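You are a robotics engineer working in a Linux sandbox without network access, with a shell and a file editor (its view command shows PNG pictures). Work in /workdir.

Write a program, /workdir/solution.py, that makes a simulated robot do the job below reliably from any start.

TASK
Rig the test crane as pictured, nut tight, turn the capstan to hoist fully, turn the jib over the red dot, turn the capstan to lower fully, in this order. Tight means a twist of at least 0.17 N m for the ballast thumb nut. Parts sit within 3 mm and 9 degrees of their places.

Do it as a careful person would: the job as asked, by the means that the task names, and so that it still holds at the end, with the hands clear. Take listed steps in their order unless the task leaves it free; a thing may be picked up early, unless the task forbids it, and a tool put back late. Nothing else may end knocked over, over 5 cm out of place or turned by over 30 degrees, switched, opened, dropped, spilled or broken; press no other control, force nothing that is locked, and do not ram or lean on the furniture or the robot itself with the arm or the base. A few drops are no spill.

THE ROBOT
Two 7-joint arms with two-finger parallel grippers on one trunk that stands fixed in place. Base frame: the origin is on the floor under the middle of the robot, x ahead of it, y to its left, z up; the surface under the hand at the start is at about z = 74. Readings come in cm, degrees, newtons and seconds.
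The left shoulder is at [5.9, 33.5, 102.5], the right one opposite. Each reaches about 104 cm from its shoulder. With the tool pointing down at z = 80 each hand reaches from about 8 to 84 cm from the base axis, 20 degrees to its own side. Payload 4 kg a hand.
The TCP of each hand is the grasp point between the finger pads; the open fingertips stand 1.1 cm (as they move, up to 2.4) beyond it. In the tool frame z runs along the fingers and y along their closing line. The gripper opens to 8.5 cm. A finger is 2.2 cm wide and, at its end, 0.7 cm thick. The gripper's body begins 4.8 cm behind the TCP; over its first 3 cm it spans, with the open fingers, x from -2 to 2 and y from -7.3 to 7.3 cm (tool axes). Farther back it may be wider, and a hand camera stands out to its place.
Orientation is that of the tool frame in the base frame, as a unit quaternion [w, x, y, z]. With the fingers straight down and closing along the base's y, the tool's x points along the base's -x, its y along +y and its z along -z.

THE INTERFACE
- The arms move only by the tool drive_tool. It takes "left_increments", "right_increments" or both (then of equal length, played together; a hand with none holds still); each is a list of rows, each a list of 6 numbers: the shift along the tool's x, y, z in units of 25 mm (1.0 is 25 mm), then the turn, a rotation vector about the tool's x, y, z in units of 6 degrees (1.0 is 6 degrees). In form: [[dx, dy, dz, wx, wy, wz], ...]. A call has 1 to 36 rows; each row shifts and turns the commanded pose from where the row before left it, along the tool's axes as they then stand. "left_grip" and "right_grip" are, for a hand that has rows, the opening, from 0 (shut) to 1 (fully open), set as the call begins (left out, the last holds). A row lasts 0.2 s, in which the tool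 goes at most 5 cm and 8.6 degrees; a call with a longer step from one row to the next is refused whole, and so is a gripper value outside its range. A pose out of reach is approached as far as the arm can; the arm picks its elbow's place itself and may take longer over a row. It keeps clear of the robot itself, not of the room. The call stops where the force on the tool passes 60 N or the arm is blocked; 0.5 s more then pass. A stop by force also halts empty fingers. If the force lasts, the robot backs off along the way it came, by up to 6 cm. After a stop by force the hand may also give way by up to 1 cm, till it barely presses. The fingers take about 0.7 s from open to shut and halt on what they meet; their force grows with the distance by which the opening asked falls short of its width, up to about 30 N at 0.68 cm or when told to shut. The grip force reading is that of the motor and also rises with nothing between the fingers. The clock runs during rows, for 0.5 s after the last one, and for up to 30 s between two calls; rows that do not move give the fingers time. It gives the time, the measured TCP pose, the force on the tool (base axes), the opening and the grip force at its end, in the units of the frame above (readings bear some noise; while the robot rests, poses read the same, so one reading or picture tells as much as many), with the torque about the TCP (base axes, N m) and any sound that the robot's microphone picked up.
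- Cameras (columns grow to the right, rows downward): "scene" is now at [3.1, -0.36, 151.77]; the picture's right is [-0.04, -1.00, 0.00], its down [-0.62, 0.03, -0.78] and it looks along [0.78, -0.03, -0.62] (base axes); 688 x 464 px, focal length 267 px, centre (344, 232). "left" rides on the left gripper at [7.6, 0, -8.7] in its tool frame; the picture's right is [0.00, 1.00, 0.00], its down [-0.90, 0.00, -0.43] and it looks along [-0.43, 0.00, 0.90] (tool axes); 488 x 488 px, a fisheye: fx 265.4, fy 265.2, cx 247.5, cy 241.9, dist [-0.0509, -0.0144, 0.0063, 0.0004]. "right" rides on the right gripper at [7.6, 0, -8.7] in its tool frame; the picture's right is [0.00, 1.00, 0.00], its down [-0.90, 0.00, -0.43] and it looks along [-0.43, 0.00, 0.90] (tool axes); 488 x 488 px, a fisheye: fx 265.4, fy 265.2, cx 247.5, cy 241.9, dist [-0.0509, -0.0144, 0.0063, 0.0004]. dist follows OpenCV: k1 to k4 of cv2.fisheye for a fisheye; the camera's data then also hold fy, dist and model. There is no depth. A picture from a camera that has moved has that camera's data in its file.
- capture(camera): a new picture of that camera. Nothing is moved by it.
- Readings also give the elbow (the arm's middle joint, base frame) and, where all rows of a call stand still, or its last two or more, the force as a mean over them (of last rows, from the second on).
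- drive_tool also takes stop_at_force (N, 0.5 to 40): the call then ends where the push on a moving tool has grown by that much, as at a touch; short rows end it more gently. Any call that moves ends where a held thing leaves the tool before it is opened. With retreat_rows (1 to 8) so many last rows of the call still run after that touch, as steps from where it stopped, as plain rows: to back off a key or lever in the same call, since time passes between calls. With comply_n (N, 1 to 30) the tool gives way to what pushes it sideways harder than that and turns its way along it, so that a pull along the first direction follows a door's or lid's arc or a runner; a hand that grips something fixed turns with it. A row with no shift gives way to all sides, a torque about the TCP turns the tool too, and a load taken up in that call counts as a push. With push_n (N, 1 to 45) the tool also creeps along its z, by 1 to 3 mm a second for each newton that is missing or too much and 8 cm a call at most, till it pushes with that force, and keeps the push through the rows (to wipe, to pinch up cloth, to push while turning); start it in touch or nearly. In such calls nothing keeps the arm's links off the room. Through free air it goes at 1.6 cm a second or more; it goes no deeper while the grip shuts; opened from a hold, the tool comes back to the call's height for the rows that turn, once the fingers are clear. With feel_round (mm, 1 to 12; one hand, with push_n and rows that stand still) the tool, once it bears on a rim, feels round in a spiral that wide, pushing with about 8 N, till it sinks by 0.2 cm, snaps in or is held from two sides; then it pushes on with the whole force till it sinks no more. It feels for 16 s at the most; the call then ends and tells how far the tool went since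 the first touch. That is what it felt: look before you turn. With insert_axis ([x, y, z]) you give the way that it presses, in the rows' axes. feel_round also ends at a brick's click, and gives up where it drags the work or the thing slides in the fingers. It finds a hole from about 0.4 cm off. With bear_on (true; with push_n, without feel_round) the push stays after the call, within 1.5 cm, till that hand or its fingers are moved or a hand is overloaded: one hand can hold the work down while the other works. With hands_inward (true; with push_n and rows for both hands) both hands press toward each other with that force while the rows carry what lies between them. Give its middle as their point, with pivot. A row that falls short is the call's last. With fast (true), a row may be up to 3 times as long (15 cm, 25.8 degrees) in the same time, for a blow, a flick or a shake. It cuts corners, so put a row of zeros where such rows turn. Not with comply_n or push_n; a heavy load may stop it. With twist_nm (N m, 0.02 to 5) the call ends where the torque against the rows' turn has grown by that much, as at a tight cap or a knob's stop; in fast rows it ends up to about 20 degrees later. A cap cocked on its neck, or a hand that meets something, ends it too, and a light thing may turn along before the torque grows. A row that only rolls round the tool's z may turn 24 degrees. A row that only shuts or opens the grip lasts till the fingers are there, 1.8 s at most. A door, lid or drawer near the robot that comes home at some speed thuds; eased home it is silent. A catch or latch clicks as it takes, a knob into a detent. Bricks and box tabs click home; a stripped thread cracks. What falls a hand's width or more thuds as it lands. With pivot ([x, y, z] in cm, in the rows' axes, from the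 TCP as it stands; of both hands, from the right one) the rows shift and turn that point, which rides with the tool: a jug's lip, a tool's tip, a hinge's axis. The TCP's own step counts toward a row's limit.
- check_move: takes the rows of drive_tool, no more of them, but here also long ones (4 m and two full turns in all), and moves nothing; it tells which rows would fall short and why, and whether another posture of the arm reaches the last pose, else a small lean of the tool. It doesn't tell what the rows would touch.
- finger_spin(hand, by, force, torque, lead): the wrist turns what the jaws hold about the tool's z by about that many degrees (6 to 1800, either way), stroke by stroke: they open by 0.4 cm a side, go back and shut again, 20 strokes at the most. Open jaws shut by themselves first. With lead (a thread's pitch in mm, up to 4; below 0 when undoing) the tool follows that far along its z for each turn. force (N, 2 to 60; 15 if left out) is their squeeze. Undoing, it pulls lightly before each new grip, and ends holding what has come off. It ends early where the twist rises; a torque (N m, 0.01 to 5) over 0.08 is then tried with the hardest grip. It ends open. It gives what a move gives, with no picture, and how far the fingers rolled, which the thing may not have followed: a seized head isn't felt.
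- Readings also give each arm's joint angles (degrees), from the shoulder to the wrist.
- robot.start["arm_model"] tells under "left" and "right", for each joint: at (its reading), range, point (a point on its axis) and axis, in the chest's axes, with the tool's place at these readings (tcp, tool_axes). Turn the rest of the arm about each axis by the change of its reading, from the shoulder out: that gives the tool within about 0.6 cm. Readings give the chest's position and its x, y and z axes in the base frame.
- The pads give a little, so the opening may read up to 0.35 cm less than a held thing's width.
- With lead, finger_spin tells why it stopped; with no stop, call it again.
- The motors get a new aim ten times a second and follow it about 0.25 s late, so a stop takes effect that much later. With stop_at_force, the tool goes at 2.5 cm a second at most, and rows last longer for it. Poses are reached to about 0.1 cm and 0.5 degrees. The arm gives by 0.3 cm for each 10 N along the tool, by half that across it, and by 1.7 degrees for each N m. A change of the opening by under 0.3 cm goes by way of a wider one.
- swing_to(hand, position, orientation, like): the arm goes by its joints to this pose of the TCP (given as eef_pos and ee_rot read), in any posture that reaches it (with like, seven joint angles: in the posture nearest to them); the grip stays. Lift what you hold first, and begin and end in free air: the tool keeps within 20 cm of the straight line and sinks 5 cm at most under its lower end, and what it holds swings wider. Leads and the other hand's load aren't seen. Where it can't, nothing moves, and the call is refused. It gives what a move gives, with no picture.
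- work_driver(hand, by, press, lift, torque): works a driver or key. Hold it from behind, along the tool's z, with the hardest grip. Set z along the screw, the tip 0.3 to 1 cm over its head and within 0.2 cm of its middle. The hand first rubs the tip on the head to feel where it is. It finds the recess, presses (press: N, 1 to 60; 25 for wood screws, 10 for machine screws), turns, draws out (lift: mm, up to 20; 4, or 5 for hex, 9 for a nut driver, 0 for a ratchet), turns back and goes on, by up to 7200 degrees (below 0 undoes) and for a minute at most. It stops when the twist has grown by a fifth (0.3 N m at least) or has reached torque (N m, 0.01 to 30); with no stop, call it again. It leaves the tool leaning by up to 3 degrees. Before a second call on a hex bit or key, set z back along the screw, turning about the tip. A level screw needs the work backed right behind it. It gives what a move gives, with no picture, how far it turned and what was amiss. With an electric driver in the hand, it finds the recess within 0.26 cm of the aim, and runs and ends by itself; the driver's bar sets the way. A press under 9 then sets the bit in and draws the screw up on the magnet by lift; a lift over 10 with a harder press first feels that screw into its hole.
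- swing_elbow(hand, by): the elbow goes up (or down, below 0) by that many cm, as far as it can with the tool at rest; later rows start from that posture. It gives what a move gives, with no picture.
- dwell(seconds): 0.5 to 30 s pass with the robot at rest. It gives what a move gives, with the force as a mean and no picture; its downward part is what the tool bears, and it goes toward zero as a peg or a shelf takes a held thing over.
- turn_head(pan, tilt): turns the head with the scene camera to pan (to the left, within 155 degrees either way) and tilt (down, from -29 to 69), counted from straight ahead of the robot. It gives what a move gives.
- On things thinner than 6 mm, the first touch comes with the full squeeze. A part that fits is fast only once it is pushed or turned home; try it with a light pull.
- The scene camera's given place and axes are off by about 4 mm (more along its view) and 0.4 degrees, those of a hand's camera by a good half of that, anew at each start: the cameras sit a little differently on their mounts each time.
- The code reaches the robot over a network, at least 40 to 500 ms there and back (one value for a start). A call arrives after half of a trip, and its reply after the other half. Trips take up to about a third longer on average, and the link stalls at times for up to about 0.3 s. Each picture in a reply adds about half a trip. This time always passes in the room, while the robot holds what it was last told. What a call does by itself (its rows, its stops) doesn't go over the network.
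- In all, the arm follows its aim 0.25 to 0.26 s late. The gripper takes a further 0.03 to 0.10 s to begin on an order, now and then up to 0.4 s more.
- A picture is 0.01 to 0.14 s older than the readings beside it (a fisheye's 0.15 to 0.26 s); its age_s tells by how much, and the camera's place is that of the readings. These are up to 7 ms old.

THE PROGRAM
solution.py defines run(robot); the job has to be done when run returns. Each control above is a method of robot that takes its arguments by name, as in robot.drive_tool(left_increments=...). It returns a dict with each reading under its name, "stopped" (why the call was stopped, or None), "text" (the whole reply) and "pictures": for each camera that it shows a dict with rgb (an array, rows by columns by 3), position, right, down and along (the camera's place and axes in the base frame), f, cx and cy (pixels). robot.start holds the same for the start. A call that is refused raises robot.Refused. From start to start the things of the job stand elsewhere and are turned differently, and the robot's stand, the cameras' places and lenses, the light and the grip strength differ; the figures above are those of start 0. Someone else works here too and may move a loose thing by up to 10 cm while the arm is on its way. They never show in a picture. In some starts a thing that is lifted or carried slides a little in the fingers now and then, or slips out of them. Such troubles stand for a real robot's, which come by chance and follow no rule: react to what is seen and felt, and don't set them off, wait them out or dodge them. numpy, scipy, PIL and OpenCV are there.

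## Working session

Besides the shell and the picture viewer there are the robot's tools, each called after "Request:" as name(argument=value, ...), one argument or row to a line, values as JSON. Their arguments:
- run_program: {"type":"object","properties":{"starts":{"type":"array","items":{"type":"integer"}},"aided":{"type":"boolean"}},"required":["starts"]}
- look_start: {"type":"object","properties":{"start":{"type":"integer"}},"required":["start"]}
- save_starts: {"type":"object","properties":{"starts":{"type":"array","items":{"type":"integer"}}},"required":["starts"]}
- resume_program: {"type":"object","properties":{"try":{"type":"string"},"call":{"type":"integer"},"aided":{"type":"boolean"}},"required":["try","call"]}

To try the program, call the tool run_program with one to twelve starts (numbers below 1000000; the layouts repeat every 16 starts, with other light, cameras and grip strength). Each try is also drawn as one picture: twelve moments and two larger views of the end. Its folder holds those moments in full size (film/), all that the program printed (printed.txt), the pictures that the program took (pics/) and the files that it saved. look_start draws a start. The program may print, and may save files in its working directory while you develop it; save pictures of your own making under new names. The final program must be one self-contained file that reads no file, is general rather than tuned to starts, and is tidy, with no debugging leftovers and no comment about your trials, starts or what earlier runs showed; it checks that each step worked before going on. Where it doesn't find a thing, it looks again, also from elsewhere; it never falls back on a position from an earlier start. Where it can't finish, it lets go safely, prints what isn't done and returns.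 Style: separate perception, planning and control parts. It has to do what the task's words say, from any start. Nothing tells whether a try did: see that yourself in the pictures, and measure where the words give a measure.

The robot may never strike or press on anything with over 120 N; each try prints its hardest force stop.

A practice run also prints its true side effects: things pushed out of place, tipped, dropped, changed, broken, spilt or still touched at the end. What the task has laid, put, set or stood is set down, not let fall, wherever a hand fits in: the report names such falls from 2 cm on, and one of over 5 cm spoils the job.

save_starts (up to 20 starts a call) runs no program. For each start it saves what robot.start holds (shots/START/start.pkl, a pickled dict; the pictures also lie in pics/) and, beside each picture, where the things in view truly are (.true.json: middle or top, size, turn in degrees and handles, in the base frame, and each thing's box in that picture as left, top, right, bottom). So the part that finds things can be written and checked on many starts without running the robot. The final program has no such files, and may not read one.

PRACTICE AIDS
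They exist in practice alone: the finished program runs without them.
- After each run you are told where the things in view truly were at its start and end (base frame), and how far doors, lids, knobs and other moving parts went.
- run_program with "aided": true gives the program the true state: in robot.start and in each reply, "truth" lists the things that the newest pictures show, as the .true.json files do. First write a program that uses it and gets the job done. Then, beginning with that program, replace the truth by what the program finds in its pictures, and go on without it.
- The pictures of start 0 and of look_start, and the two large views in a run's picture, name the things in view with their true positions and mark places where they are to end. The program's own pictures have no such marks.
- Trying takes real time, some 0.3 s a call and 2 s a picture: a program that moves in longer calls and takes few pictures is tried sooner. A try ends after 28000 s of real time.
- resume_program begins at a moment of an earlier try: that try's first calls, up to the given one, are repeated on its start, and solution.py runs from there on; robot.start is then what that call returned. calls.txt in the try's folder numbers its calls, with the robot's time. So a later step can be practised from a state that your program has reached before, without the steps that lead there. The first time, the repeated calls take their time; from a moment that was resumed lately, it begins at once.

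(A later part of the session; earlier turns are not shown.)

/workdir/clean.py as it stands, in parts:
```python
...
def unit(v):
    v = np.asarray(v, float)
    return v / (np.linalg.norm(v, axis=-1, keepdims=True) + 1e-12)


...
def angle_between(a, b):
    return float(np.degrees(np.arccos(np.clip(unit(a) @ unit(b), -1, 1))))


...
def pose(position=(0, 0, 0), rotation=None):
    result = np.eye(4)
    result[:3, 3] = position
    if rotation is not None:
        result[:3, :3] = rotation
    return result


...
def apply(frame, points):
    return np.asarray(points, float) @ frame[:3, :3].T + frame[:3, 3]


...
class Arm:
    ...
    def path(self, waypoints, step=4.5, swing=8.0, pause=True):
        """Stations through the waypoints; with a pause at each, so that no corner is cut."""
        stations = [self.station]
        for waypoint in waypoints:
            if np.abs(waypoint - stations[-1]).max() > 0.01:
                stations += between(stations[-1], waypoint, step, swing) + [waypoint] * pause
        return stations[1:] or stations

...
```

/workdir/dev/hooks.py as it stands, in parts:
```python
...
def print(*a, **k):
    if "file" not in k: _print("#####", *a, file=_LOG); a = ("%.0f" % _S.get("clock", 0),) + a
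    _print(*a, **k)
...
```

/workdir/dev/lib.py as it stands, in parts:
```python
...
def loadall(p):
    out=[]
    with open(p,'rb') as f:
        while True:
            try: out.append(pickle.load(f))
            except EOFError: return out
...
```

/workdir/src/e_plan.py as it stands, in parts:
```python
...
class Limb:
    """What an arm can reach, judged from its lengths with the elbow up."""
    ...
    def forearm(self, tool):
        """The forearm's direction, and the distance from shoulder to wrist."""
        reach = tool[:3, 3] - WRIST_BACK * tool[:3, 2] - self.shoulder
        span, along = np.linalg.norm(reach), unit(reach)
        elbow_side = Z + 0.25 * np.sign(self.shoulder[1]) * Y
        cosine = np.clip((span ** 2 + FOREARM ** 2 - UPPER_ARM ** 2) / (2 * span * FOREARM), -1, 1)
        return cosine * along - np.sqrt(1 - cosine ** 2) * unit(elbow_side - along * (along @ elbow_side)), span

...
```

```bash
cd /workdir && cat src/g_job.py
```

```text
# =============================================================================
# The job: finding the crane, fetching and fitting the parts, and working the crane.
# =============================================================================

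CLOSE_UP, OVERVIEW = 20, 28
SLAB_SEATED = 0.65
NUT_PITCH_MM = 1.0
NUT_TORQUES = (0.24, 0.24, 0.24, 0.21, 0.21, 0.19, 0.19)
CAPSTAN_TRAVEL, HOOK_LOWERED, HOOK_HOISTED = 300, -1.92, 5.93


def find_fixtures(bench):
    """With both arms out of the way, find the crane, the dot, the board and the leaflet from the head."""
    for arm in (bench.left, bench.right):
        arm.rise_clear()
        arm.reset_posture()
    for pan, tilt in ((0, 48), (-12, 40), (12, 55), (-30, 48), (30, 48)):
        bench.world = find_world(bench.body.look(pan, tilt)) or bench.world
        if bench.world and bench.world.leaflet:
            return
    if not bench.world:
        raise Setback("the crane, its red dot or the parts board doesn't show")


def calibrate(bench):
    """Measure the fixtures exactly, and with them how the cameras sit on the hands."""
    world, left, right = bench.world, bench.left, bench.right
    views = []
    for yaw, distance in ((0, 30), (-90, 24), (90, 26), (160, 21)):
        views += bench.views(right, apply(world.crane.pose, (-4, 0, 4)), 2, distance, yaw=yaw)
    if len(views) < 4:
        raise Setback("the right hand can't look at the crane")
    crane = refind(world.crane, views[:1], [], 2, 2).thing
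    crane, = adjust([crane], [slack(0.6, 0.01, 0.03, 1)], views, [], (8, 6, 4, 3, 2, 2), right.mount)
    if judge(crane, views, []).rim < 0.4:
        raise Setback("the crane doesn't show clearly")
    world.crane, world.site = crane, Thing(SITE, crane.pose)
    world.dot = refind(world.dot, views, [crane], 2, 0).thing

    views = [view for yaw in (-70, 70) for view in bench.views(left, world.board.middle + Z, 2, 30, yaw=yaw)]
    if len(views) < 2:
        raise Setback("the left hand can't look at the board")
    board = refind(world.board, views[:1], [crane], 2, 2).thing
    world.board, _ = adjust([board, crane], [slack(0.6, 0.01, 0.03, 1), slack(0.03, 0.01, 0.03, 0.1)],
                            views, [], (8, 6, 4, 3, 2, 2), left.mount)
    if world.leaflet:
        foot = apply(world.leaflet.pose, (LEAFLET.bounds.low[0] - 3, 0, 3))
        match = refind(world.leaflet, bench.views(left, foot, 1, 32, 40) + views, [crane], 3, 4)
        world.leaflet = match.thing if match.rim > 0.3 else world.leaflet
    world.doubt = 0.0


def check_crane(bench, views):
    """Measure the crane again in these views; if it isn't there, find it from the head. A few views place
    its pivot less well than the many before them, so a slight shift is mostly put down to them."""
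    world = bench.world
    match = refind(world.crane, views, [], 1.5, 6) if views else None
    if match and match.rim > 0.3 and match.colour > 0.6:
        shift = match.thing.pose[:3, 3] - world.crane.pose[:3, 3]
        return world.move_crane(shifted(match.thing.pose, -0.8 * shift * (np.linalg.norm(shift) < 0.3)))
    bench.empty_hand()
    found = find_fixture(world.crane.shape, bench.body.look(0, 48), world.crane.pose[2, 3], [])
    if found and level_distance(found.middle, world.crane.middle) > 1.5:
        world.move_crane(found.pose)
    raise Setback("the crane doesn't show where it stood")


class Fetcher:
    """Finds the loose parts and brings them into the right hand."""

    def __init__(self, bench):
        self.bench, self.world = bench, bench.world
        self.last_seen, self.mistaken = self.world.board.middle, []

    def missing(self):
        """The shapes of the parts that are neither fitted nor known to lie somewhere."""
        shapes = [fitting.shape for fitting in FITTINGS[len(self.world.fitted):]]
        for part in self.world.loose:
            if part.shape in shapes:
                shapes.remove(part.shape)
        return shapes

    def arms_for(self, spot):
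        """Both arms, the better one for a spot first: the right one as far as it reaches with ease."""
        arms = [self.bench.right, self.bench.left]
        right, left = (level_distance(spot, arm.limb.shoulder) for arm in arms)
        return arms if right < max(66, left) else arms[::-1]

    def search(self, is_done, slant):
        """Look over the table, outward from where a part was last seen."""
        bench, world, views = self.bench, self.world, []
        cells, cell = search_cells(world), np.r_[self.last_seen[:2], TABLE + 1]

        def nearer_arm(spot):
            return min((bench.left, bench.right), key=lambda arm: level_distance(spot, arm.limb.shoulder))

        def note(parts):
            world.loose += [part for part in parts
                            if part and sum(level_distance(part.middle, spot) < 1.5 for spot in self.mistaken) < 2]

        while cells and not is_done():
            cell[2] = world.ground(cell + 9 * Z)[0] + 1
            for view in bench.views(nearer_arm(cell), cell, 1, OVERVIEW, slant):
                views = [view, *views[:7]]
                note(scan_colours(view, cell, 13, world, self.missing()))
                if STACK in self.missing():
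                    note([find_stack(views, cell, 15, world)])
            cells.sort(key=lambda spot: level_distance(spot, self.last_seen) + 0.2 * level_distance(spot, cell)
                       + 10 * (nearer_arm(spot) is not bench.working))
            cell = cells.pop(0)

    def find(self, shape):
        """The nearest loose part of that shape. Those not known are searched for, at last also where
        another part was seen that looks like it."""
        for slant in (26, 40, 15):
            self.search(lambda: shape not in self.missing(), slant)
            known = [part for part in self.world.loose if part.shape is shape]
            if known:
                return min(known, key=lambda part: level_distance(part.middle, self.bench.right.limb.shoulder))
            self.world.loose = [part for part in self.world.loose if part.shape not in lookalikes(shape)]
            self.mistaken = []
        raise LookupError(f"the {shape.name} is nowhere to be seen")

    def inspect(self, arm, part):
        """The part as it shows from close by; None if the arm can't look at it."""
        self.last_seen = part.middle
        views = self.bench.views(arm, part.middle, 2, CLOSE_UP)
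        if len(views) < 2:
            return None
        self.world.loose.remove(part)
        seen = examine(part, views, self.world)
        if not seen:
            self.mistaken.append(part.middle)
            raise Setback(f"the {part.shape.name} isn't where it was seen")
        self.world.loose.append(seen)
        if seen.shape is not part.shape:
            raise Setback(f"what was taken for the {part.shape.name} is the {seen.shape.name}")
        return seen

    def pick(self, arm, part, grasp, onward=()):
        """Take the part with this hold. False if the arm has no way to it, or none onward."""
        way = self.bench.way(arm, backed(grasp.station, 4), grasp.opening, [grasp.station, *onward])
        if not way:
            return False
        arm.travel(way, grasp.opening)
        self.world.loose.remove(part)
        view, others = arm.look(), self.world.fixtures() + self.world.loose
        match = judge(adjust([part], [slack(0.1, 0.03, 0.3, 1)], [view], others, (3, 2))[0], [view], others)
        if match.shown > 0.4 and (match.colour < 0.3 or match.rim < 0.2):
            raise Setback(f"the {part.shape.name} has been moved")
        arm.settle(backed(grasp.station, 3), 0.1)
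        if arm.feel(grasp.station, 4.0, 0.4) and not arm.is_at(grasp.station, 0.35, 3):
            raise Setback(f"the fingers met something on their way to the {part.shape.name}")
        miss = apply(inverse(arm.tool), grasp.station[:3]) * (1, 0, 1)
        try:
            arm.grip(Thing(part.shape, shifted(grasp.held.pose, miss)), grasp.width)
        except Setback:
            self.mistaken.append(part.middle)
            raise
        return True

    def take(self, part, fitting):
        """Take a part for its fitting, if it stands upright and the right hand can get at it."""
        arm = self.bench.right
        if part.tilt > 8 or not self.world.lies_level(part):
            return False
        holds = grasps(fitting_options(part, fitting), arm.limb, self.bench.room(arm, part))
        return any(self.pick(arm, part, grasp) for grasp in holds[:6])

    def relay(self, arm, part, fitting):
        """Move a part to a free spot near the right hand, standing it up on the way."""
        plans = relays(part, arm.limb, self.bench.room(arm, part), stages(self.world, part),
                       lambda placed: next_strain(placed, fitting, self.bench.right.limb))
        for grasp, placing in itertools.islice(plans, 24):
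            onward = [offset(grasp.station, 7 * Z), *by_plumb(grasp.station, placing), offset(placing, 7 * Z), placing]
            if self.pick(arm, part, grasp, onward):
                try:
                    for station in onward[1:-2]:
                        self.bench.go(arm, station)
                    self.bench.set_down(arm, placing)
                finally:
                    self.last_seen = arm.station[:3]
                return True
        return False

    def fetch(self, fitting):
        """Ends with the part in the right hand, held as its fitting needs it."""
        for _ in range(5):
            part = self.find(fitting.shape)
            for arm in self.arms_for(part.middle):
                seen = self.inspect(arm, part)
                if seen and arm is self.bench.right and self.take(seen, fitting):
                    return
                if seen and self.relay(arm, seen, fitting):
                    break
                part = seen or part
            else:
                self.bench.park()
                raise Setback(f"neither hand can get at the {fitting.shape.name}")
        raise Setback(f"the {fitting.shape.name} won't stand upright")


def nominal_hold(fitting):
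    """The part in the tool's frame when it is held just as planned, and its width between the pads."""
    frame, width = grip_frame(fitting.shape, fitting.yaw)
    return Thing(fitting.shape, inverse(frame)), width


class Fitter:
    """Puts parts on the crane with the right hand."""

    def __init__(self, bench, fetcher):
        self.bench, self.world, self.arm, self.fetcher = bench, bench.world, bench.right, fetcher

    def seat(self, fitting, held):
        """The station at which a part so held is at its home."""
        return self.arm.limb.station(self.world.on_crane(fitting.part).pose @ inverse(held.pose))

    def peg_top(self, fitting):
        return self.world.on_crane(fitting.part).pose[:3, 3] + Z * (fitting.lead_in + 0.5)

    def check_hold(self, fitting, view, planned):
        """See how the part sits in the fingers; if it has slid far, it has to be taken afresh."""
        match = fit_held(planned, view, [self.world.crane])
        view.in_front.append(Thing(planned.shape, view.carrier @ match.thing.pose))
        self.arm.held = match.thing
        slid = np.linalg.norm(match.thing.middle - planned.middle)
        tipped = angle_between(match.thing.pose[:3, 2], planned.pose[:3, 2])
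        askew = self.arm.width > nominal_hold(fitting)[1] + 0.17
        if match.rim < 0.25 or slid > 0.7 or tipped > 7 or askew:
            raise Setback(f"the {planned.shape.name} has slid in the fingers")

    def line_up(self, fitting):
        """Bring the held part over its peg, by what the camera shows of both."""
        planned = self.arm.held
        views = self.bench.views(self.arm, self.peg_top(fitting), 1, CLOSE_UP + 2,
                                 yaw=self.seat(fitting, planned)[5])
        for view in views:
            self.check_hold(fitting, view, planned)
        check_crane(self.bench, views)
        self.bench.go(self.arm, offset(self.seat(fitting, self.arm.held), Z * (fitting.lead_in + 1.2)))
        self.check_hold(fitting, self.arm.look(), planned)

    def lower(self, seat, force=4.0):
        """Lower the part straight down till it bears. Gives its height over its home."""
        station = self.arm.station
        self.arm.feel(np.r_[station[:2], seat[2] - 0.4, station[3:]], force)
        return self.arm.station[2] - seat[2]

    def slide_home(self, fitting, seat):
        """Work a slab that has found the stud down over the pins."""
        for yaw in (0, 0, 1.5, -1.5, 3, -3, 5, -5):
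            self.arm.ease()
            self.arm.drive(self.arm.path([np.r_[self.arm.station[:3] + 0.25 * Z, seat[3:5], seat[5] + yaw]]))
            if self.lower(seat, 6.0) < SLAB_SEATED:
                return True
        return False

    def start_thread(self, fitting, seat):
        """Give the nut half a turn on the stud; it has caught if it then resists a light pull."""
        arm = self.arm
        axis, start = apply(arm.tool, arm.held.pose[:3, 3]), arm.station
        arm.drive([swung(start, axis, -angle) for angle in np.arange(7.5, 181, 7.5)], push_n=3)
        arm.ease()
        if arm.resists_pull(0.45):
            return True
        arm.drive(arm.path([offset(arm.station, 0.3 * Z), offset(start, 0.6 * Z)]))
        return False

    def press_home(self, fitting, seat, clicks):
        """Press the part, harder once it gives, till one more click than these is heard. One that goes down
        in silence has to resist a pull; if it comes up, it is pressed once more where the peg has led it."""
        arm = self.arm
        for again in (False, True):
            if again:
                self.lower(seat)
            for force in (7, 12, 18):
                arm.press(force)
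                if self.bench.body.clicks > clicks:
                    return True
                if arm.station[2] - seat[2] > fitting.lead_in - 0.12:
                    return False
            if arm.station[2] - seat[2] < 0.3 and arm.resists_pull(fitting.lead_in + 0.5):
                return True
        return False

    def engage(self, fitting, seat):
        """Lower the part from over its peg. True if it went on."""
        clicks = self.bench.body.clicks
        gap = self.lower(seat)
        if fitting.shape is SLAB:
            return gap < SLAB_SEATED or gap < fitting.lead_in - 0.4 and self.slide_home(fitting, seat)
        if fitting.shape is NUT:
            return gap < fitting.lead_in - 0.06 and self.start_thread(fitting, seat)
        return self.press_home(fitting, seat, clicks)

    def insert(self, fitting):
        """Feel for the peg, in small hops round where it was seen."""
        seat = self.seat(fitting, self.arm.held)
        for hop in hops():
            over = offset(seat, hop + Z * (fitting.lead_in + 0.35))
            if self.arm.station[2] < over[2]:
                self.arm.drive(self.arm.path([np.r_[self.arm.station[:2], over[2], self.arm.station[3:]]], 1.0))
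            self.arm.settle(over)
            if self.engage(fitting, seat):
                return
        raise Setback(f"the {fitting.shape.name} didn't find its peg")

    def retake(self, fitting, gap):
        """Grip a part that sits on its peg, and go on with it."""
        held, width = nominal_hold(fitting)
        seat = self.seat(fitting, held)
        self.bench.go(self.arm, offset(seat, Z * (gap + 4)), width + 1.0)
        self.arm.settle(offset(seat, Z * (gap + 3)))
        self.arm.feel(offset(seat, Z * gap))
        self.arm.grip(held, width)
        if fitting.shape is NUT and gap < fitting.lead_in - 0.3:
            return
        if not self.engage(fitting, seat):
            self.insert(fitting)

    def tighten(self, fitting):
        """Run the nut down with the fingers and make it tight. Fingers that slip on it are asked for less."""
        arm, (held, _) = self.arm, nominal_hold(fitting)
        seat = self.seat(fitting, held)
        for turns, torque in zip(itertools.count(0, 2), NUT_TORQUES):
            arm.settle(offset(seat, Z * max(0, 0.4 - turns * NUT_PITCH_MM / 10)))
            if arm.spin(720, NUT_PITCH_MM, torque):
                return
        raise Setback("the thumb nut doesn't get tight")

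    def gap_on_peg(self, fitting):
        """How far above its home the part is seen to sit on its peg; None if it isn't there."""
        views = self.bench.views(self.arm, self.peg_top(fitting), 2, CLOSE_UP)
        if not views:
            raise Setback("the right hand can't look at the crane")
        home = self.world.on_crane(fitting.part)
        for view in views:
            view.in_front.append(home)
        check_crane(self.bench, views)
        for view in views:
            view.in_front.remove(home)
        match = fit_on_peg(fitting.part, fitting.lead_in, views, self.world)
        error = match.thing.middle - self.world.on_crane(fitting.part).middle
        there = match.colour > 0.45 and match.rim > 0.35 and np.hypot(*error[:2]) < 0.4 and error[2] > -0.35
        return error[2] if there else None

    def fit(self, fitting, attempt):
        """One attempt at a step of the rigging; a later one first looks whether the part is on already."""
        gap = self.gap_on_peg(fitting) if attempt else None
        if gap is None:
            self.bench.persist(lambda _: self.fetcher.fetch(fitting), 8)
            try:
                self.line_up(fitting)
                self.insert(fitting)
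            finally:
                self.fetcher.last_seen = self.arm.station[:3]
        else:
            self.retake(fitting, gap)
        self.arm.release(0.8)
        if fitting.shape is NUT:
            self.tighten(fitting)
        self.arm.withdraw(4.5)
        gap = self.gap_on_peg(fitting)
        if gap is None or gap > 0.3:
            raise Setback(f"the {fitting.shape.name} doesn't sit at its home")
        self.world.add_fitted(fitting.part)


class Operator:
    """Works the rigged crane with the right hand."""

    def __init__(self, bench):
        self.bench, self.world, self.arm = bench, bench.world, bench.right

    def look_over(self):
        """Measure the crane and the dot again."""
        world = self.world
        views = self.bench.views(self.arm, apply(world.crane.pose, (-2, 0, 5.5)), 2, CLOSE_UP + 4)
        check_crane(self.bench, views)
        match = refind(world.dot, views, [world.crane, Thing(TRACKS, world.site.pose)], 0.6, 0)
        if match.shown > 0.5 and match.rim > 0.5:
            world.dot = match.thing

    def hook_height(self):
        middle = apply(self.world.crane.pose, (JIB_REACH, 0, (HOOK_LOWERED + HOOK_HOISTED) / 2))
        for distance in (24, 30):
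            views = self.bench.views(self.arm, middle, 2, distance, 50)
            height = hook_height(views, self.world) if views else None
            if height is not None:
                return height
        raise Setback("the hook block doesn't show")

    def come_down(self, station, opening):
        """Bring the open fingers down round something on the crane."""
        self.bench.go(self.arm, offset(station, 4 * Z), opening)
        self.arm.settle(offset(station, 2.5 * Z))
        if self.arm.feel(station, 4.0, 0.4):
            raise Setback("the fingers met the crane")
        self.arm.settle(station)

    def turn_capstan(self, sense, angle):
        """Turn the knob with a light grip, stroke by stroke, up to its stop, which is about that far off."""
        arm, knob = self.arm, FITTINGS[-1]
        held, width = nominal_hold(knob)
        middle = arm.limb.station(self.world.on_crane(knob.part).pose @ inverse(held.pose))
        middle[5] = arm.limb.easy_yaw(tool_at(middle))
        while angle > -30:
            stroke = min(180, angle + 30)
            start = offset(middle, yaw=-sense * stroke / 2)
            self.come_down(start, width + 1.2)
            arm.set_fingers(width - 0.22)
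            if arm.width < width - 0.15:
                raise Setback("the fingers missed the capstan knob")
            arm.ease()
            brisk, start = float(np.clip(angle - 20, 0, stroke)), arm.station
            stopped = brisk > 0 and arm.drive(between(start, offset(start, yaw=sense * brisk), 1, 6), twist_nm=0.15)
            if not stopped and brisk < stroke:
                stopped = arm.drive(between(arm.station, offset(start, yaw=sense * stroke), 1, 1.5), twist_nm=0.07)
            angle -= abs(arm.station[5] - start[5]) if stopped else stroke
            arm.release(1.0)
            arm.withdraw(3)
            if stopped:
                return angle < 20
        return True

    def wind(self, end):
        """Turn the capstan till the hook block is at this end of its travel. Clockwise hoists."""
        sense, at_stop = -1 if end == HOOK_HOISTED else 1, False
        for _ in range(5):
            self.look_over()
            angle = sense * (self.hook_height() - end) / (HOOK_HOISTED - HOOK_LOWERED) * CAPSTAN_TRAVEL
            if at_stop and angle < 18:
                return
            at_stop = self.turn_capstan(sense, max(angle, 0))
        raise Setback("the hook block doesn't come to the end of its travel")

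    def slew(self, tolerance):
        """Turn the jib, by the ballast, till it stands over the red dot."""
        arm, world = self.arm, self.world
        for _ in range(4):
            self.look_over()
            pivot = world.crane.pose[:3, 3]
            angle = wrap(heading(world.dot.middle - pivot) - heading(world.crane.pose[:3, 0]))
            if abs(angle) < tolerance:
                return
            ballast, (_, width) = world.on_crane(FITTINGS[1].part), grip_frame(SLAB, 0)
            stations = [arm.limb.station(ballast.pose @ grip_frame(SLAB, yaw)[0]) for yaw in (0, 180)]
            self.come_down(min(stations, key=lambda station: arm.limb.strain(station)
                               + arm.limb.strain(swung(station, pivot, angle))), width + 1.6)
            arm.grip(Thing(SLAB, inverse(arm.tool) @ ballast.pose), width)
            arm.ease()
            start, turns = arm.station, np.linspace(0, angle, 2 + int(abs(angle) / 3))[1:]
            arm.drive([swung(start, pivot, part) for part in turns], stop_at_force=15)
            world.move_crane(nudged(world.crane.pose, np.r_[0, 0, 0, 0, 0, arm.station[5] - start[5]]))
            arm.release(1.4)
            arm.withdraw(5)
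        raise Setback("the jib doesn't come over the red dot")


def job(bench):
    """Do the job; gives the name of each step before it is begun."""
    yield "finding the crane"
    bench.persist(lambda _: find_fixtures(bench), 2)
    bench.persist(lambda _: calibrate(bench), 3)
    fetcher = Fetcher(bench)
    bench.persist(lambda _: fetcher.search(lambda: not fetcher.missing(), 26), 3)
    fitter = Fitter(bench, fetcher)
    for fitting in FITTINGS:
        yield f"fitting the {fitting.shape.name}"
        bench.persist(functools.partial(fitter.fit, fitting), 6)
    operator = Operator(bench)
    yield "hoisting"
    bench.persist(lambda _: operator.wind(HOOK_HOISTED), 3)
    yield "turning the jib"
    bench.persist(lambda _: operator.slew(2.0), 3)
    yield "lowering"
    bench.persist(lambda _: operator.wind(HOOK_LOWERED), 3)
    bench.persist(lambda _: operator.slew(5.0), 3)


def run(robot):
    bench, step = Bench(robot), None
    try:
        for step in job(bench):
            print(f"Now {step}.")
        print("The crane is rigged and tested.")
    except (Setback, LookupError) as trouble:
        print(f"Not done: {step} and all after it, since {trouble}.")
    bench.retire()
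```

```bash
cd /workdir && export OMP_NUM_THREADS=1 OPENBLAS_NUM_THREADS=1 && cat dev/lib.py | head -80; ls; ls tries 2>/dev/null | tail -30; grep -l "leant" -r */*/log.txt 2>/dev/null | head
```

```text
import sys,time,glob,json,pickle
sys.path.insert(0,'/workdir/dev')
for _f in sorted(glob.glob('/workdir/src/[a-g]_*.py')): exec(compile(open(_f).read(),_f,'exec'))
import geo
def cam_frame(c): return pose(c['position'],geo.axes(c).T)
def mkview(d,mount=None):
    if d.get('model')!='fisheye': return View(d,cam_frame(d),Mount(np.eye(4)))
    return View(d,cam_frame(d)@inverse(NOMINAL_MOUNT),mount or Mount(NOMINAL_MOUNT),d.get('width',8.5))
def T_(t): return t['things'] if isinstance(t,dict) else t
NAMES={SLAB:'ballast slab',NUT:'ballast thumb nut',HOOD:'engine hood',STACK:'exhaust stack',CAB:'crane cab',KNOB:'capstan knob'}
def draw(view,things,crop=None,N=488,others=()):
    im=(view.image*255).astype(np.uint8);k=1;c=np.zeros(2)
    if crop is not None:
        uv=view.project(crop.corners);c=(uv.min(0)+uv.max(0))/2;h=(uv.max(0)-uv.min(0)).max()/2*1.2+8;k=N/2/h
        A=np.array([[k,0,N/2-k*c[0]],[0,k,N/2-k*c[1]]]);im=cv2.warpAffine(im,A,(N,N),flags=cv2.INTER_CUBIC);c=A[:,2]
    im=np.ascontiguousarray(im)
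    for t in things:
        p=view.outline(t.shape,t.pose[None],[o for o in others if o is not t])[1]
        for a in view.project(p): cv2.circle(im,tuple(int(x) for x in np.round((a*k+c)*8)),5 if crop is None else 8,(255,0,255),-1,cv2.LINE_AA,3)
    return im
BYNAME={s.name:s for s in NAMES}
def loadall(p):
    out=[]
    with open(p,'rb') as f:
        while True:
            try: out.append(pickle.load(f))
            except EOFError: return out
class Run:
    def __init__(s,name):
        s.name=name; d='/workdir/runs/'+name; s.pics={}; n=0
        for c,a,r in loadall(d+'/replies.pkl')[1:]:
            if c=='capture' and not isinstance(r,str):
                n+=1; s.pics[n]=(r['pictures'][a['camera']],T_(r.get('truth') or []))
        s.states={x['pic']:x for x in loadall(d+'/states.pkl')}
        s.final={x['side']:x['mount'] for x in s.states.values()}
    def view(s,n):
        x=s.states[n]; return View(s.pics[n][0],x['carrier'],Mount(s.final[x['side']]),x['width'])
    def world(s,n):
        x=s.states[n]; w=World(Thing(CRANE,x['crane']),Thing(DOT,x['dot']),Thing(BOARD,x['board']),Thing(LEAFLET,x['leaflet']) if x['leaflet'] is not None else None)
        w.site=Thing(SITE,x['site']); w.doubt=0
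        for f in FITTINGS[:x['fitted']]: w.add_fitted(f.part)
        w.loose=[Thing(BYNAME[a],b) for a,b in x['loose']]; return w
    def truth(s,n,name=None): return [t for t in s.pics[n][1] if name in (None,t['name'])]
    def held(s,n): a,b=s.states[n]['held']; return Thing(BYNAME[a],b)
def crop(view,p,half,N=240):
    uv=view.project(np.array(p,float)); h=half*view.focal[0]/np.linalg.norm(view.eye-p); k=N/2/h
    A=np.array([[k,0,N/2-k*uv[0]],[0,k,N/2-k*uv[1]]]); return cv2.warpAffine((view.image*255).astype(np.uint8),A,(N,N),flags=cv2.INTER_CUBIC)
import re
from PIL import Image
class OldRun:
    def __init__(s,name,piv):
        s.d='/workdir/runs/'+name; s.states={}; w={}; s.piv=piv; s.mounts={}
        s.files=sorted((f for f in glob.glob(s.d+'/pics/*.png') if '/000_' not in f),key=lambda f:int(f.split('/')[-1].split('_')[0]))
        for l in open(s.d+'/log.txt'):
            m=re.search(r'drive_tool (\w) .* w([0-9.]+) j',l)
            if m: w[m[1]]=float(m[2])
            m=re.search(r'cpu=\S+ (\S+) capture (\w)  PIC (\d+)',l)
            if m: s.states[int(m[3])]=dict(where=m[1],width=w.get(m[2]),side=m[2])
    def view(s,n):
        f=s.files[n-1]; d=json.load(open(f[:-4]+'.json')); d['rgb']=np.array(Image.open(f).convert('RGB')); d['width']=s.states[n]['width']
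        return mkview(d,s.mounts.get(s.states[n]['side']))
    def calibrate(s):
        import os
        f='/tmp/cal_%s.pkl'%s.d.split('/')[-1]; w=s.world()
        if os.path.exists(f):
            a,b,c,d,e=pickle.load(open(f,'rb')); s.mounts={'r':Mount(a),'l':Mount(b)}; w.crane=Thing(CRANE,c); w.site=Thing(SITE,c); w.board=Thing(BOARD,d); w.dot=Thing(DOT,e); return w
        s.mounts={'r':Mount(NOMINAL_MOUNT),'l':Mount(NOMINAL_MOUNT)}
        R=[s.view(n) for n,x in s.states.items() if 'calib' in x['where'] and x['side']=='r'][-8:]
        L=[s.view(n) for n,x in s.states.items() if 'calib' in x['where'] and x['side']=='l'][:4]
        crane,=adjust([w.crane],[slack(0.6,0.01,0.03,1)],R,[],(8,6,4,3,2,2),s.mounts['r'])
        w.crane,w.site=crane,Thing(SITE,crane.pose); w.dot=refind(w.dot,R,[crane],2,0).thing
        w.board,_=adjust([w.board,crane],[slack(0.6,0.01,0.03,1),slack(0.03,0.01,0.03,0.1)],L,[],(8,6,4,3,2,2),s.mounts['l'])
        pickle.dump((s.mounts['r'].frame,s.mounts['l'].frame,crane.pose,w.board.pose,w.dot.pose),open(f,'wb')); return w
    def world(s,n=0):
        c=pose((*s.piv,80.68),turn(Z*-90)); w=World(Thing(CRANE,c),Thing(DOT,c@pose((-7.4,12.85,-5.38))),Thing(BOARD,pose((s.piv[0]+3.5,s.piv[1]+32,74))),Thing(LEAFLET,pose((s.piv[0]+31,s.piv[1]+16,74)))); w.doubt=0; return w
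build.sh
clean.py
dev
pics
runs
shots
solution.py
src
start0
tab.py
runs/017_start9/log.txt
```

```bash
cd /workdir && export OMP_NUM_THREADS=1 OPENBLAS_NUM_THREADS=1 && grep -c "leant" runs/*/log.txt | grep -v ":0"; grep -ho "the [a-z]* [a-z]* leant[^|]*" runs/*/log.txt | sort | uniq -c
cat > dev/tmp.py <<'E'
from lib import *
import os
np.set_printoptions(precision=1,suppress=True,linewidth=200)
rows=[]
for d in sorted(glob.glob('/workdir/runs/01[4-7]_start*')):
    if not os.path.exists(d+'/replies.pkl'): continue
    R=loadall(d+'/replies.pkl'); st=R[0] if isinstance(R[0],dict) else R[0][-1]
    limbs={s:Limb(np.add(st['chest position'],st['arm_model'][s]['point'][1])) for s in('left','right')}
    for i,(c,a,r) in enumerate(R[1:]):
        if c!='drive_tool' or isinstance(r,str): continue
        s='left' if 'left_increments' in a else 'right'
        tool=pose(r[s+'_eef_pos'],Rotation.from_quat(np.roll(r[s+'_ee_rot'],-1)).as_matrix())
        f,span=limbs[s].forearm(tool); w=tool[:3,3]-31*tool[:3,2]; e=np.array(r[s+'_elbow'])
        rows.append((angle_between(f,w-e),np.linalg.norm(w-e),angle_between(tool[:3,2],-Z),w[2],e[2]-w[2],angle_between(f,tool[:3,2])))
        if 'leant' in r['text']: print(d,i,w,e,w-31.4*f,r[s+'_joint angles'])
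rows=np.array(rows)
print(len(rows),np.percentile(rows[:,0],[50,90,99,100]),np.percentile(rows[:,1],[0,50,100]))
m=rows[:,2]>25
print(m.sum(),np.percentile(rows[m,0],[50,90,99,100]),np.percentile(rows[m,4],[0,1,10,50]),np.percentile(rows[m,3],[0,1,10,50]))
print(np.percentile(rows[~m,4],[0,1,10,50]))
E
python3 dev/tmp.py
```

```text
runs/017_start9/log.txt:2
      2 the right forearm leant on something, up to 6 NTraceback (most recent call last):
  File "/workdir/dev/tmp.py", line 8, in <module>
    limbs={s:Limb(np.add(st['chest position'],st['arm_model'][s]['point'][1])) for s in('left','right')}
                                              ~~^^^^^^^^^^^^^
KeyError: 'arm_model'
```

```bash
cd /workdir && export OMP_NUM_THREADS=1 OPENBLAS_NUM_THREADS=1 && sed -i "s/limbs={s:Limb(np.add(st\['chest position'\],st\['arm_model'\]\[s\]\['point'\]\[1\])) for s in('left','right')}/if 'arm_model' not in st: continue\n    limbs={s:Limb(np.add(st['chest position'],st['arm_model'][s]['point'][1])) for s in('left','right')}/" dev/tmp.py && cat dev/hooks.py && python3 dev/tmp.py
```

```text
# ---- development hooks ----
import pickle, time, traceback, sys
_LOG = open("log.txt", "w", buffering=1)
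_REP = open("replies.pkl", "wb")
_S = {"n": 0, "truth": [], "pic": 0, "cpu": time.process_time(), "bench": None}
_NAMES = {"ballast slab": "ballast slab", "thumb nut": "ballast thumb nut", "engine hood": "engine hood",
          "exhaust stack": "exhaust stack", "cab": "crane cab", "capstan knob": "capstan knob", "crane": "jib",
          "parts board": "crane parts board"}
def _log(*a): print(*a, file=_LOG)
def _r(v, n=2): return np.round(np.asarray(v, float), n).tolist()
_print = print
def print(*a, **k):
    if "file" not in k: _print("#####", *a, file=_LOG); a = ("%.0f" % _S.get("clock", 0),) + a
    _print(*a, **k)
def _stack():
    names = []; f = sys._getframe(2)
    while f:
        n = f.f_code.co_name
        if n not in ("call", "_call", "<lambda>", "persist", "job", "run", "_run", "inner", "<module>", "drive", "<genexpr>", "_persist") and f.f_globals is globals(): names.append(n)
        f = f.f_back
    return ">".join(names[::-1][-4:])
_old_call = Body.call
def _call(self, control, **arguments):
    cpu = time.process_time() - _S["cpu"]
    try:
        reply = _old_call(self, control, **arguments)
    except Setback as e:
        pickle.dump((control, arguments, str(e)), _REP); _log("REFUSED", control, e); raise
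    _S["n"] += 1
    if type(self.robot).__name__ not in ("R", "Mock"): pickle.dump((control, arguments, dict(reply)), _REP); _REP.flush()
    if reply.get("truth"):
        t = reply["truth"]; _S["truth"] = t["things"] if isinstance(t, dict) else t
    _S["clock"] = self.readings["clock"]
    side = arguments.get("hand") or arguments.get("camera") or ("left" if "left_increments" in arguments else "right")
    extra = [l for l in reply["text"].split("\n") if l and not l.startswith(("left_", "right_", "chest", "head pan", "clock", "truth"))]
    extra = "|".join(extra).replace("the force on the tool changed by as much as was asked; the commanded pose now lies on the row's line, as far along as the tool got", "TOUCH")
    short = {k: (len(v) if "increments" in k else _r(v)) for k, v in arguments.items() if k not in ("hand", "camera", "like", "orientation")}
    line = "%d t=%.1f cpu=%.1f %s %s %s %s" % (_S["n"], _S["clock"], cpu, _stack(), control, side[0], " ".join("%s=%s" % (k.replace(side + "_", "")[:6], v) for k, v in short.items()))
    b = _S["bench"]
    if b and side in ("left", "right") and control not in ("check_move", "capture"):
        arm = getattr(b, side)
        line += " -> %s F%s M%s w%.2f j%s" % (_r(arm.station), _r(arm.read("contact_force"), 1), _r(arm.read("wrist_torque")), arm.width, [int(j) for j in arm.read("joint angles")])
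    if control == "capture": _S["pic"] += 1; extra = "PIC %d" % _S["pic"]
    _log(line, extra[:400])
    _S["cpu"] = time.process_time()
    return reply
Body.call = _call
def _thing(t):
    if t is None: return "None"
    s = "%s %s yaw %.1f tilt %.1f" % (t.shape.name, _r(t.pose[:3, 3] if t.shape.name == "crane" else t.middle), heading(t.pose[:3, 0]), t.tilt)
    c = [u for u in _S["truth"] if u["name"] == _NAMES.get(t.shape.name)]
    if c:
        key = "pivot" if t.shape.name == "crane" else "centre"; mine = t.pose[:3, 3] if key == "pivot" else t.middle
        u = min(c, key=lambda u: np.linalg.norm(mine - u[key]))
        s += " ERR %s tyaw %s ttilt %s" % (_r(mine - u[key]), u.get("yaw", u.get("now")), u.get("tilt"))
    return s
def _show(r, name, a):
    if isinstance(r, Match):
        t = Thing(r.thing.shape, a[1].carrier @ r.thing.pose) if name == "fit_held" else r.thing
        return "%s score %.1f col %.2f rim %.2f shown %.2f" % (_thing(t), r.score, r.colour, r.rim, r.shown) + (" HELD d%s" % _r(difference(r.thing.pose, a[0].pose)) if name == "fit_held" else "")
    if isinstance(r, Thing): return _thing(r)
    if isinstance(r, list): return " ; ".join(_show(x, name, a) for x in r)
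    return str(r)
def _wrap(name, owner=None):
    old = getattr(owner, name) if owner else globals()[name]
    def inner(*a, **k):
        r = old(*a, **k)
        if name != "judge" or sys._getframe(1).f_code.co_name in ("pick", "calibrate"): _log("   *", name, _show(r, name, a))
        return r
    setattr(owner, name, inner) if owner else globals().__setitem__(name, inner)
for _n in ("recognise", "fit_held", "refind", "fit_on_peg", "hook_height", "scan_colours", "find_stack", "judge"): _wrap(_n)
for _n in ("lower", "engage", "gap_on_peg"): _wrap(_n, Fitter)
_old_init = Bench.__init__
def _init(self, robot): _old_init(self, robot); _S["bench"] = self
Bench.__init__ = _init
_old_run = run
def run(robot):
    if type(robot).__name__ not in ("R", "Mock"): pickle.dump(dict(robot.start), _REP)
    try:
        _old_run(robot)
    except Exception:
        print(traceback.format_exc()[-1500:])
    print("calls", _S["n"], "pics", _S["pic"], "cpu %.0f" % time.process_time())
_ST = open("states.pkl", "wb")
_old_look = Arm.look
def _look(self):
    v = _old_look(self); w = _S["bench"].world
    P = lambda t: t and (t.shape.name, t.pose)
    pickle.dump(dict(pic=_S["pic"], side=self.side, carrier=v.carrier, mount=self.mount.frame, width=self.width, where=_stack(), held=P(self.held),
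        crane=w.crane.pose, site=w.site.pose, dot=w.dot.pose, board=w.board.pose, leaflet=w.leaflet and w.leaflet.pose, fitted=len(w.fitted), loose=[P(t) for t in w.loose]), _ST); _ST.flush()
    return v
Arm.look = _look
/workdir/runs/017_start9 132 [ 60.5 -18.2  96.9] [ 46.4 -45.1 104.2] [ 43.2 -28.6 120.9] [-15.5, 88.6, -74.8, 78.4, 34.2, 79.0, 99.8]
/workdir/runs/017_start9 134 [ 63.6 -20.   99.9] [ 46.  -45.5 105.9] [ 43.  -30.  121.5] [-15.9, 86.2, -76.0, 72.5, 32.1, 85.6, 102.1]
12708 [  8.2  19.8  40.6 100.3] [30.8 31.4 32.1]
446 [20.1 42.6 61.9 64.3] [-4.  -1.2  7.6 19.8] [ 91.7  93.1  96.5 101.7]
[-13.8  -3.2   6.1  12.7]
```

```bash
cd /workdir && export OMP_NUM_THREADS=1 OPENBLAS_NUM_THREADS=1 && cat > dev/tmp.py <<'E'
from lib import *
import os
np.set_printoptions(precision=1,suppress=True,linewidth=200)
rows=[]
def seg_dist(a,b,c,d):
    p=a+np.linspace(0,1,30)[:,None]*(b-a); q=c+np.linspace(0,1,30)[:,None]*(d-c)
    return np.linalg.norm(p[:,None]-q[None],axis=2).min()
for d in sorted(glob.glob('/workdir/runs/01[4-7]_start*')):
    if not os.path.exists(d+'/replies.pkl'): continue
    R=loadall(d+'/replies.pkl'); st=R[0]
    if 'arm_model' not in st or not os.path.exists(d+'/states.pkl'): continue
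    S={x['pic']:x for x in loadall(d+'/states.pkl')}; crane=S[min(S)]['crane']; pic=0
    limbs={s:Limb(np.add(st['chest position'],st['arm_model'][s]['point'][1])) for s in('left','right')}
    best=[]
    for i,(c,a,r) in enumerate(R[1:]):
        if c=='capture':
            pic+=1
            if pic in S: crane=S[pic]['crane']
        if c!='drive_tool' or isinstance(r,str): continue
        s='left' if 'left_increments' in a else 'right'
        tool=pose(r[s+'_eef_pos'],Rotation.from_quat(np.roll(r[s+'_ee_rot'],-1)).as_matrix())
        w=tool[:3,3]-31*tool[:3,2]; e=np.array(r[s+'_elbow']); sh=limbs[s].shoulder
        ax=unit(w-sh); up=unit(Z-ax*(ax@Z)); out=np.cross(ax,up)*(-1 if s=='left' else 1)
        sw=np.degrees(np.arctan2((e-sh)@out,(e-sh)@up))
        dist=seg_dist(w,e,apply(crane,(2.7,0,1)),apply(crane,(15.2,0,19.5)))
        rows.append((sw,w[2],dist,s=='left'))
        best.append((dist,i+1,s,sw,w[2],angle_between(tool[:3,2],-Z)))
        if d.endswith('017_start9') and 99<i<160: print(i+1,s,'sw %.0f'%sw,w,e,'%.1f'%dist)
    best.sort(); print(d[-12:],[('%.1f'%b[0],b[1],b[2][0],'sw%.0f z%.0f lean%.0f'%b[3:]) for b in best[:2]])
rows=np.array(rows)
for l in(0,1):
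    m=rows[:,3]==l; print(np.percentile(rows[m,0],[0,1,10,50,90,99,100]))
    m&=rows[:,1]<103; print(m.sum(),np.percentile(rows[m,0],[0,1,10,50,90,99,100]))
E
python3 dev/tmp.py
```

```text
014_start101 [('19.6', 2293, 'r', 'sw1 z114 lean0'), ('19.7', 2290, 'r', 'sw1 z114 lean0')]
014_start102 [('19.8', 616, 'r', 'sw33 z115 lean0'), ('19.9', 470, 'r', 'sw56 z115 lean0')]
014_start103 [('7.9', 356, 'r', 'sw100 z99 lean50'), ('9.4', 355, 'r', 'sw99 z96 lean50')]
014_start104 [('10.6', 470, 'r', 'sw-25 z97 lean50'), ('10.7', 471, 'r', 'sw-25 z97 lean50')]
014_start105 [('19.8', 357, 'r', 'sw2 z114 lean0'), ('19.9', 358, 'r', 'sw2 z114 lean0')]
014_start106 [('20.0', 460, 'r', 'sw3 z114 lean0'), ('20.0', 461, 'r', 'sw3 z114 lean0')]
014_start108 [('19.8', 764, 'r', 'sw27 z115 lean0'), ('19.8', 615, 'r', 'sw36 z115 lean1')]
014_start109 [('19.7', 447, 'r', 'sw2 z114 lean0'), ('19.7', 448, 'r', 'sw2 z114 lean0')]
014_start110 [('19.7', 503, 'r', 'sw35 z115 lean0'), ('19.7', 378, 'r', 'sw4 z114 lean0')]
014_start111 [('19.9', 437, 'r', 'sw4 z114 lean0'), ('19.9', 435, 'r', 'sw4 z114 lean0')]
/014_start98 [('19.7', 383, 'r', 'sw3 z114 lean0'), ('19.7', 384, 'r', 'sw3 z114 lean0')]
/014_start99 [('19.8', 505, 'r', 'sw44 z115 lean0'), ('19.8', 506, 'r', 'sw45 z115 lean0')]
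s/016_start0 [('10.6', 141, 'r', 'sw69 z99 lean50'), ('11.0', 140, 'r', 'sw70 z96 lean50')]
s/016_start2 [('18.8', 209, 'r', 'sw35 z114 lean0'), ('18.8', 210, 'r', 'sw35 z114 lean0')]
s/016_start6 [('5.8', 292, 'r', 'sw62 z97 lean50'), ('5.9', 294, 'r', 'sw62 z100 lean50')]
s/016_start8 [('9.8', 360, 'r', 'sw28 z100 lean50'), ('9.9', 358, 'r', 'sw28 z97 lean50')]
s/017_start0 [('5.5', 118, 'r', 'sw69 z100 lean50'), ('5.7', 128, 'r', 'sw69 z99 lean50')]
s/017_start6 [('7.8', 597, 'r', 'sw74 z99 lean50'), ('8.3', 595, 'r', 'sw75 z96 lean50')]
101 right sw 80 [ 66.8  -3.8 102.3] [ 47.6 -28.7 104.7] 11.1
102 right sw 78 [67.  -3.7 99.2] [ 48.  -28.3 103.3] 10.4
104 right sw 79 [66.2 -3.7 98.5] [ 48.  -29.  103.1] 10.0
105 right sw 79 [63.8 -3.7 96.5] [ 48.  -30.4 102.1] 9.2
106 right sw 79 [63.8 -3.7 96.5] [ 48.  -30.4 102.1] 9.2
108 right sw 45 [ 39.  -13.5 116. ] [ 35.  -40.1 131.7] 30.3
110 right sw 34 [ 48.8   4.1 105.8] [ 40.4 -20.4 123.8] 30.5
111 right sw 34 [ 49.2   3.7 102.8] [ 41.3 -20.1 121.6] 28.7
112 right sw 34 [ 49.1   3.8 100.3] [ 41.7 -19.2 120.1] 28.0
113 right sw 34 [ 49.1   3.8 100.3] [ 41.7 -19.2 120.1] 28.0
114 right sw 34 [ 50.5   6.3 103.8] [ 40.7 -18.3 120.9] 29.8
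116 right sw 26 [ 31.7 -12.5 115.3] [ 27.7 -33.1 138.4] 36.0
119 right sw 31 [ 43.6 -19.5 115.3] [ 31.1 -40.  135.5] 24.3
122 right sw 33 [ 25.5   5.4 106.4] [ 32.9 -14.8 129.6] 42.0
123 right sw 33 [ 25.5   5.4 103.5] [ 33.4 -13.1 127.3] 41.1
125 right sw 33 [ 25.8   4.8 102.9] [ 34.1 -13.4 127. ] 40.3
126 right sw 32 [ 26.9   3.2 100.4] [ 35.3 -13.6 125.6] 38.5
127 right sw 32 [ 26.9   3.2 100.4] [ 35.3 -13.6 125.6] 38.5
129 right sw 46 [ 40.2  -6.3 116. ] [ 37.6 -34.2 130.3] 32.0
131 right sw 76 [ 60.7 -18.1 102.2] [ 46.  -45.3 107.9] 6.1
132 right sw 76 [ 60.6 -18.   99.1] [ 46.2 -45.2 105.8] 4.5
133 right sw 77 [ 60.5 -18.2  96.9] [ 46.4 -45.1 104.2] 3.8
134 right sw 77 [ 60.5 -18.2  96.9] [ 46.  -45.1 104.2] 3.9
135 right sw 76 [ 63.6 -20.   99.9] [ 46.  -45.5 105.9] 3.3
137 right sw 51 [ 38.2 -12.5 116.1] [ 36.7 -40.8 130.1] 30.4
140 right sw 54 [ 42.5   0.5 116.1] [ 40.9 -29.6 125.8] 30.1
143 right sw 9 [ 14.4   9.2 102. ] [ 16.5  -3.7 130.7] 56.0
144 right sw 9 [14.6  9.3 99.1] [ 17.1  -1.4 128.4] 54.9
146 right sw 9 [15.   8.8 98.5] [ 17.3  -1.6 128. ] 54.1
147 right sw 8 [17.1  7.7 96.5] [ 18.8  -1.1 126.8] 51.2
148 right sw 8 [17.1  7.8 96.5] [ 18.8  -1.1 126.8] 51.3
150 right sw 29 [ 38.9 -13.6 115.9] [ 30.2 -35.6 136.9] 30.9
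152 right sw 42 [ 49.    4.1 105.8] [ 41.8 -22.1 121.4] 27.9
153 right sw 43 [ 49.    3.7 102.8] [ 42.9 -22.2 119.7] 26.1
154 right sw 43 [ 49.1   3.8 100.3] [ 43.6 -21.6 118.2] 25.0
155 right sw 43 [ 49.1   3.8 100.3] [ 43.6 -21.6 118.2] 25.0
156 right sw 41 [ 50.5   6.2 103.8] [ 42.  -19.9 119.1] 27.4
158 right sw 41 [ 43.7 -19.2 115.6] [ 33.4 -43.6 132.7] 24.7
s/017_start9 [('3.3', 135, 'r', 'sw76 z100 lean50'), ('3.8', 133, 'r', 'sw77 z97 lean50')]
[-96.7 -21.    0.   18.2  39.6  63.4 100. ]
214 [-39.2 -37.9 -16.   34.4  78.3  99.2 100. ]
[-45.4 -27.6 -10.4   5.6  27.3  48.4  77. ]
75 [-45.4 -45.4 -30.5  10.3  59.6  63.7  63.9]
```

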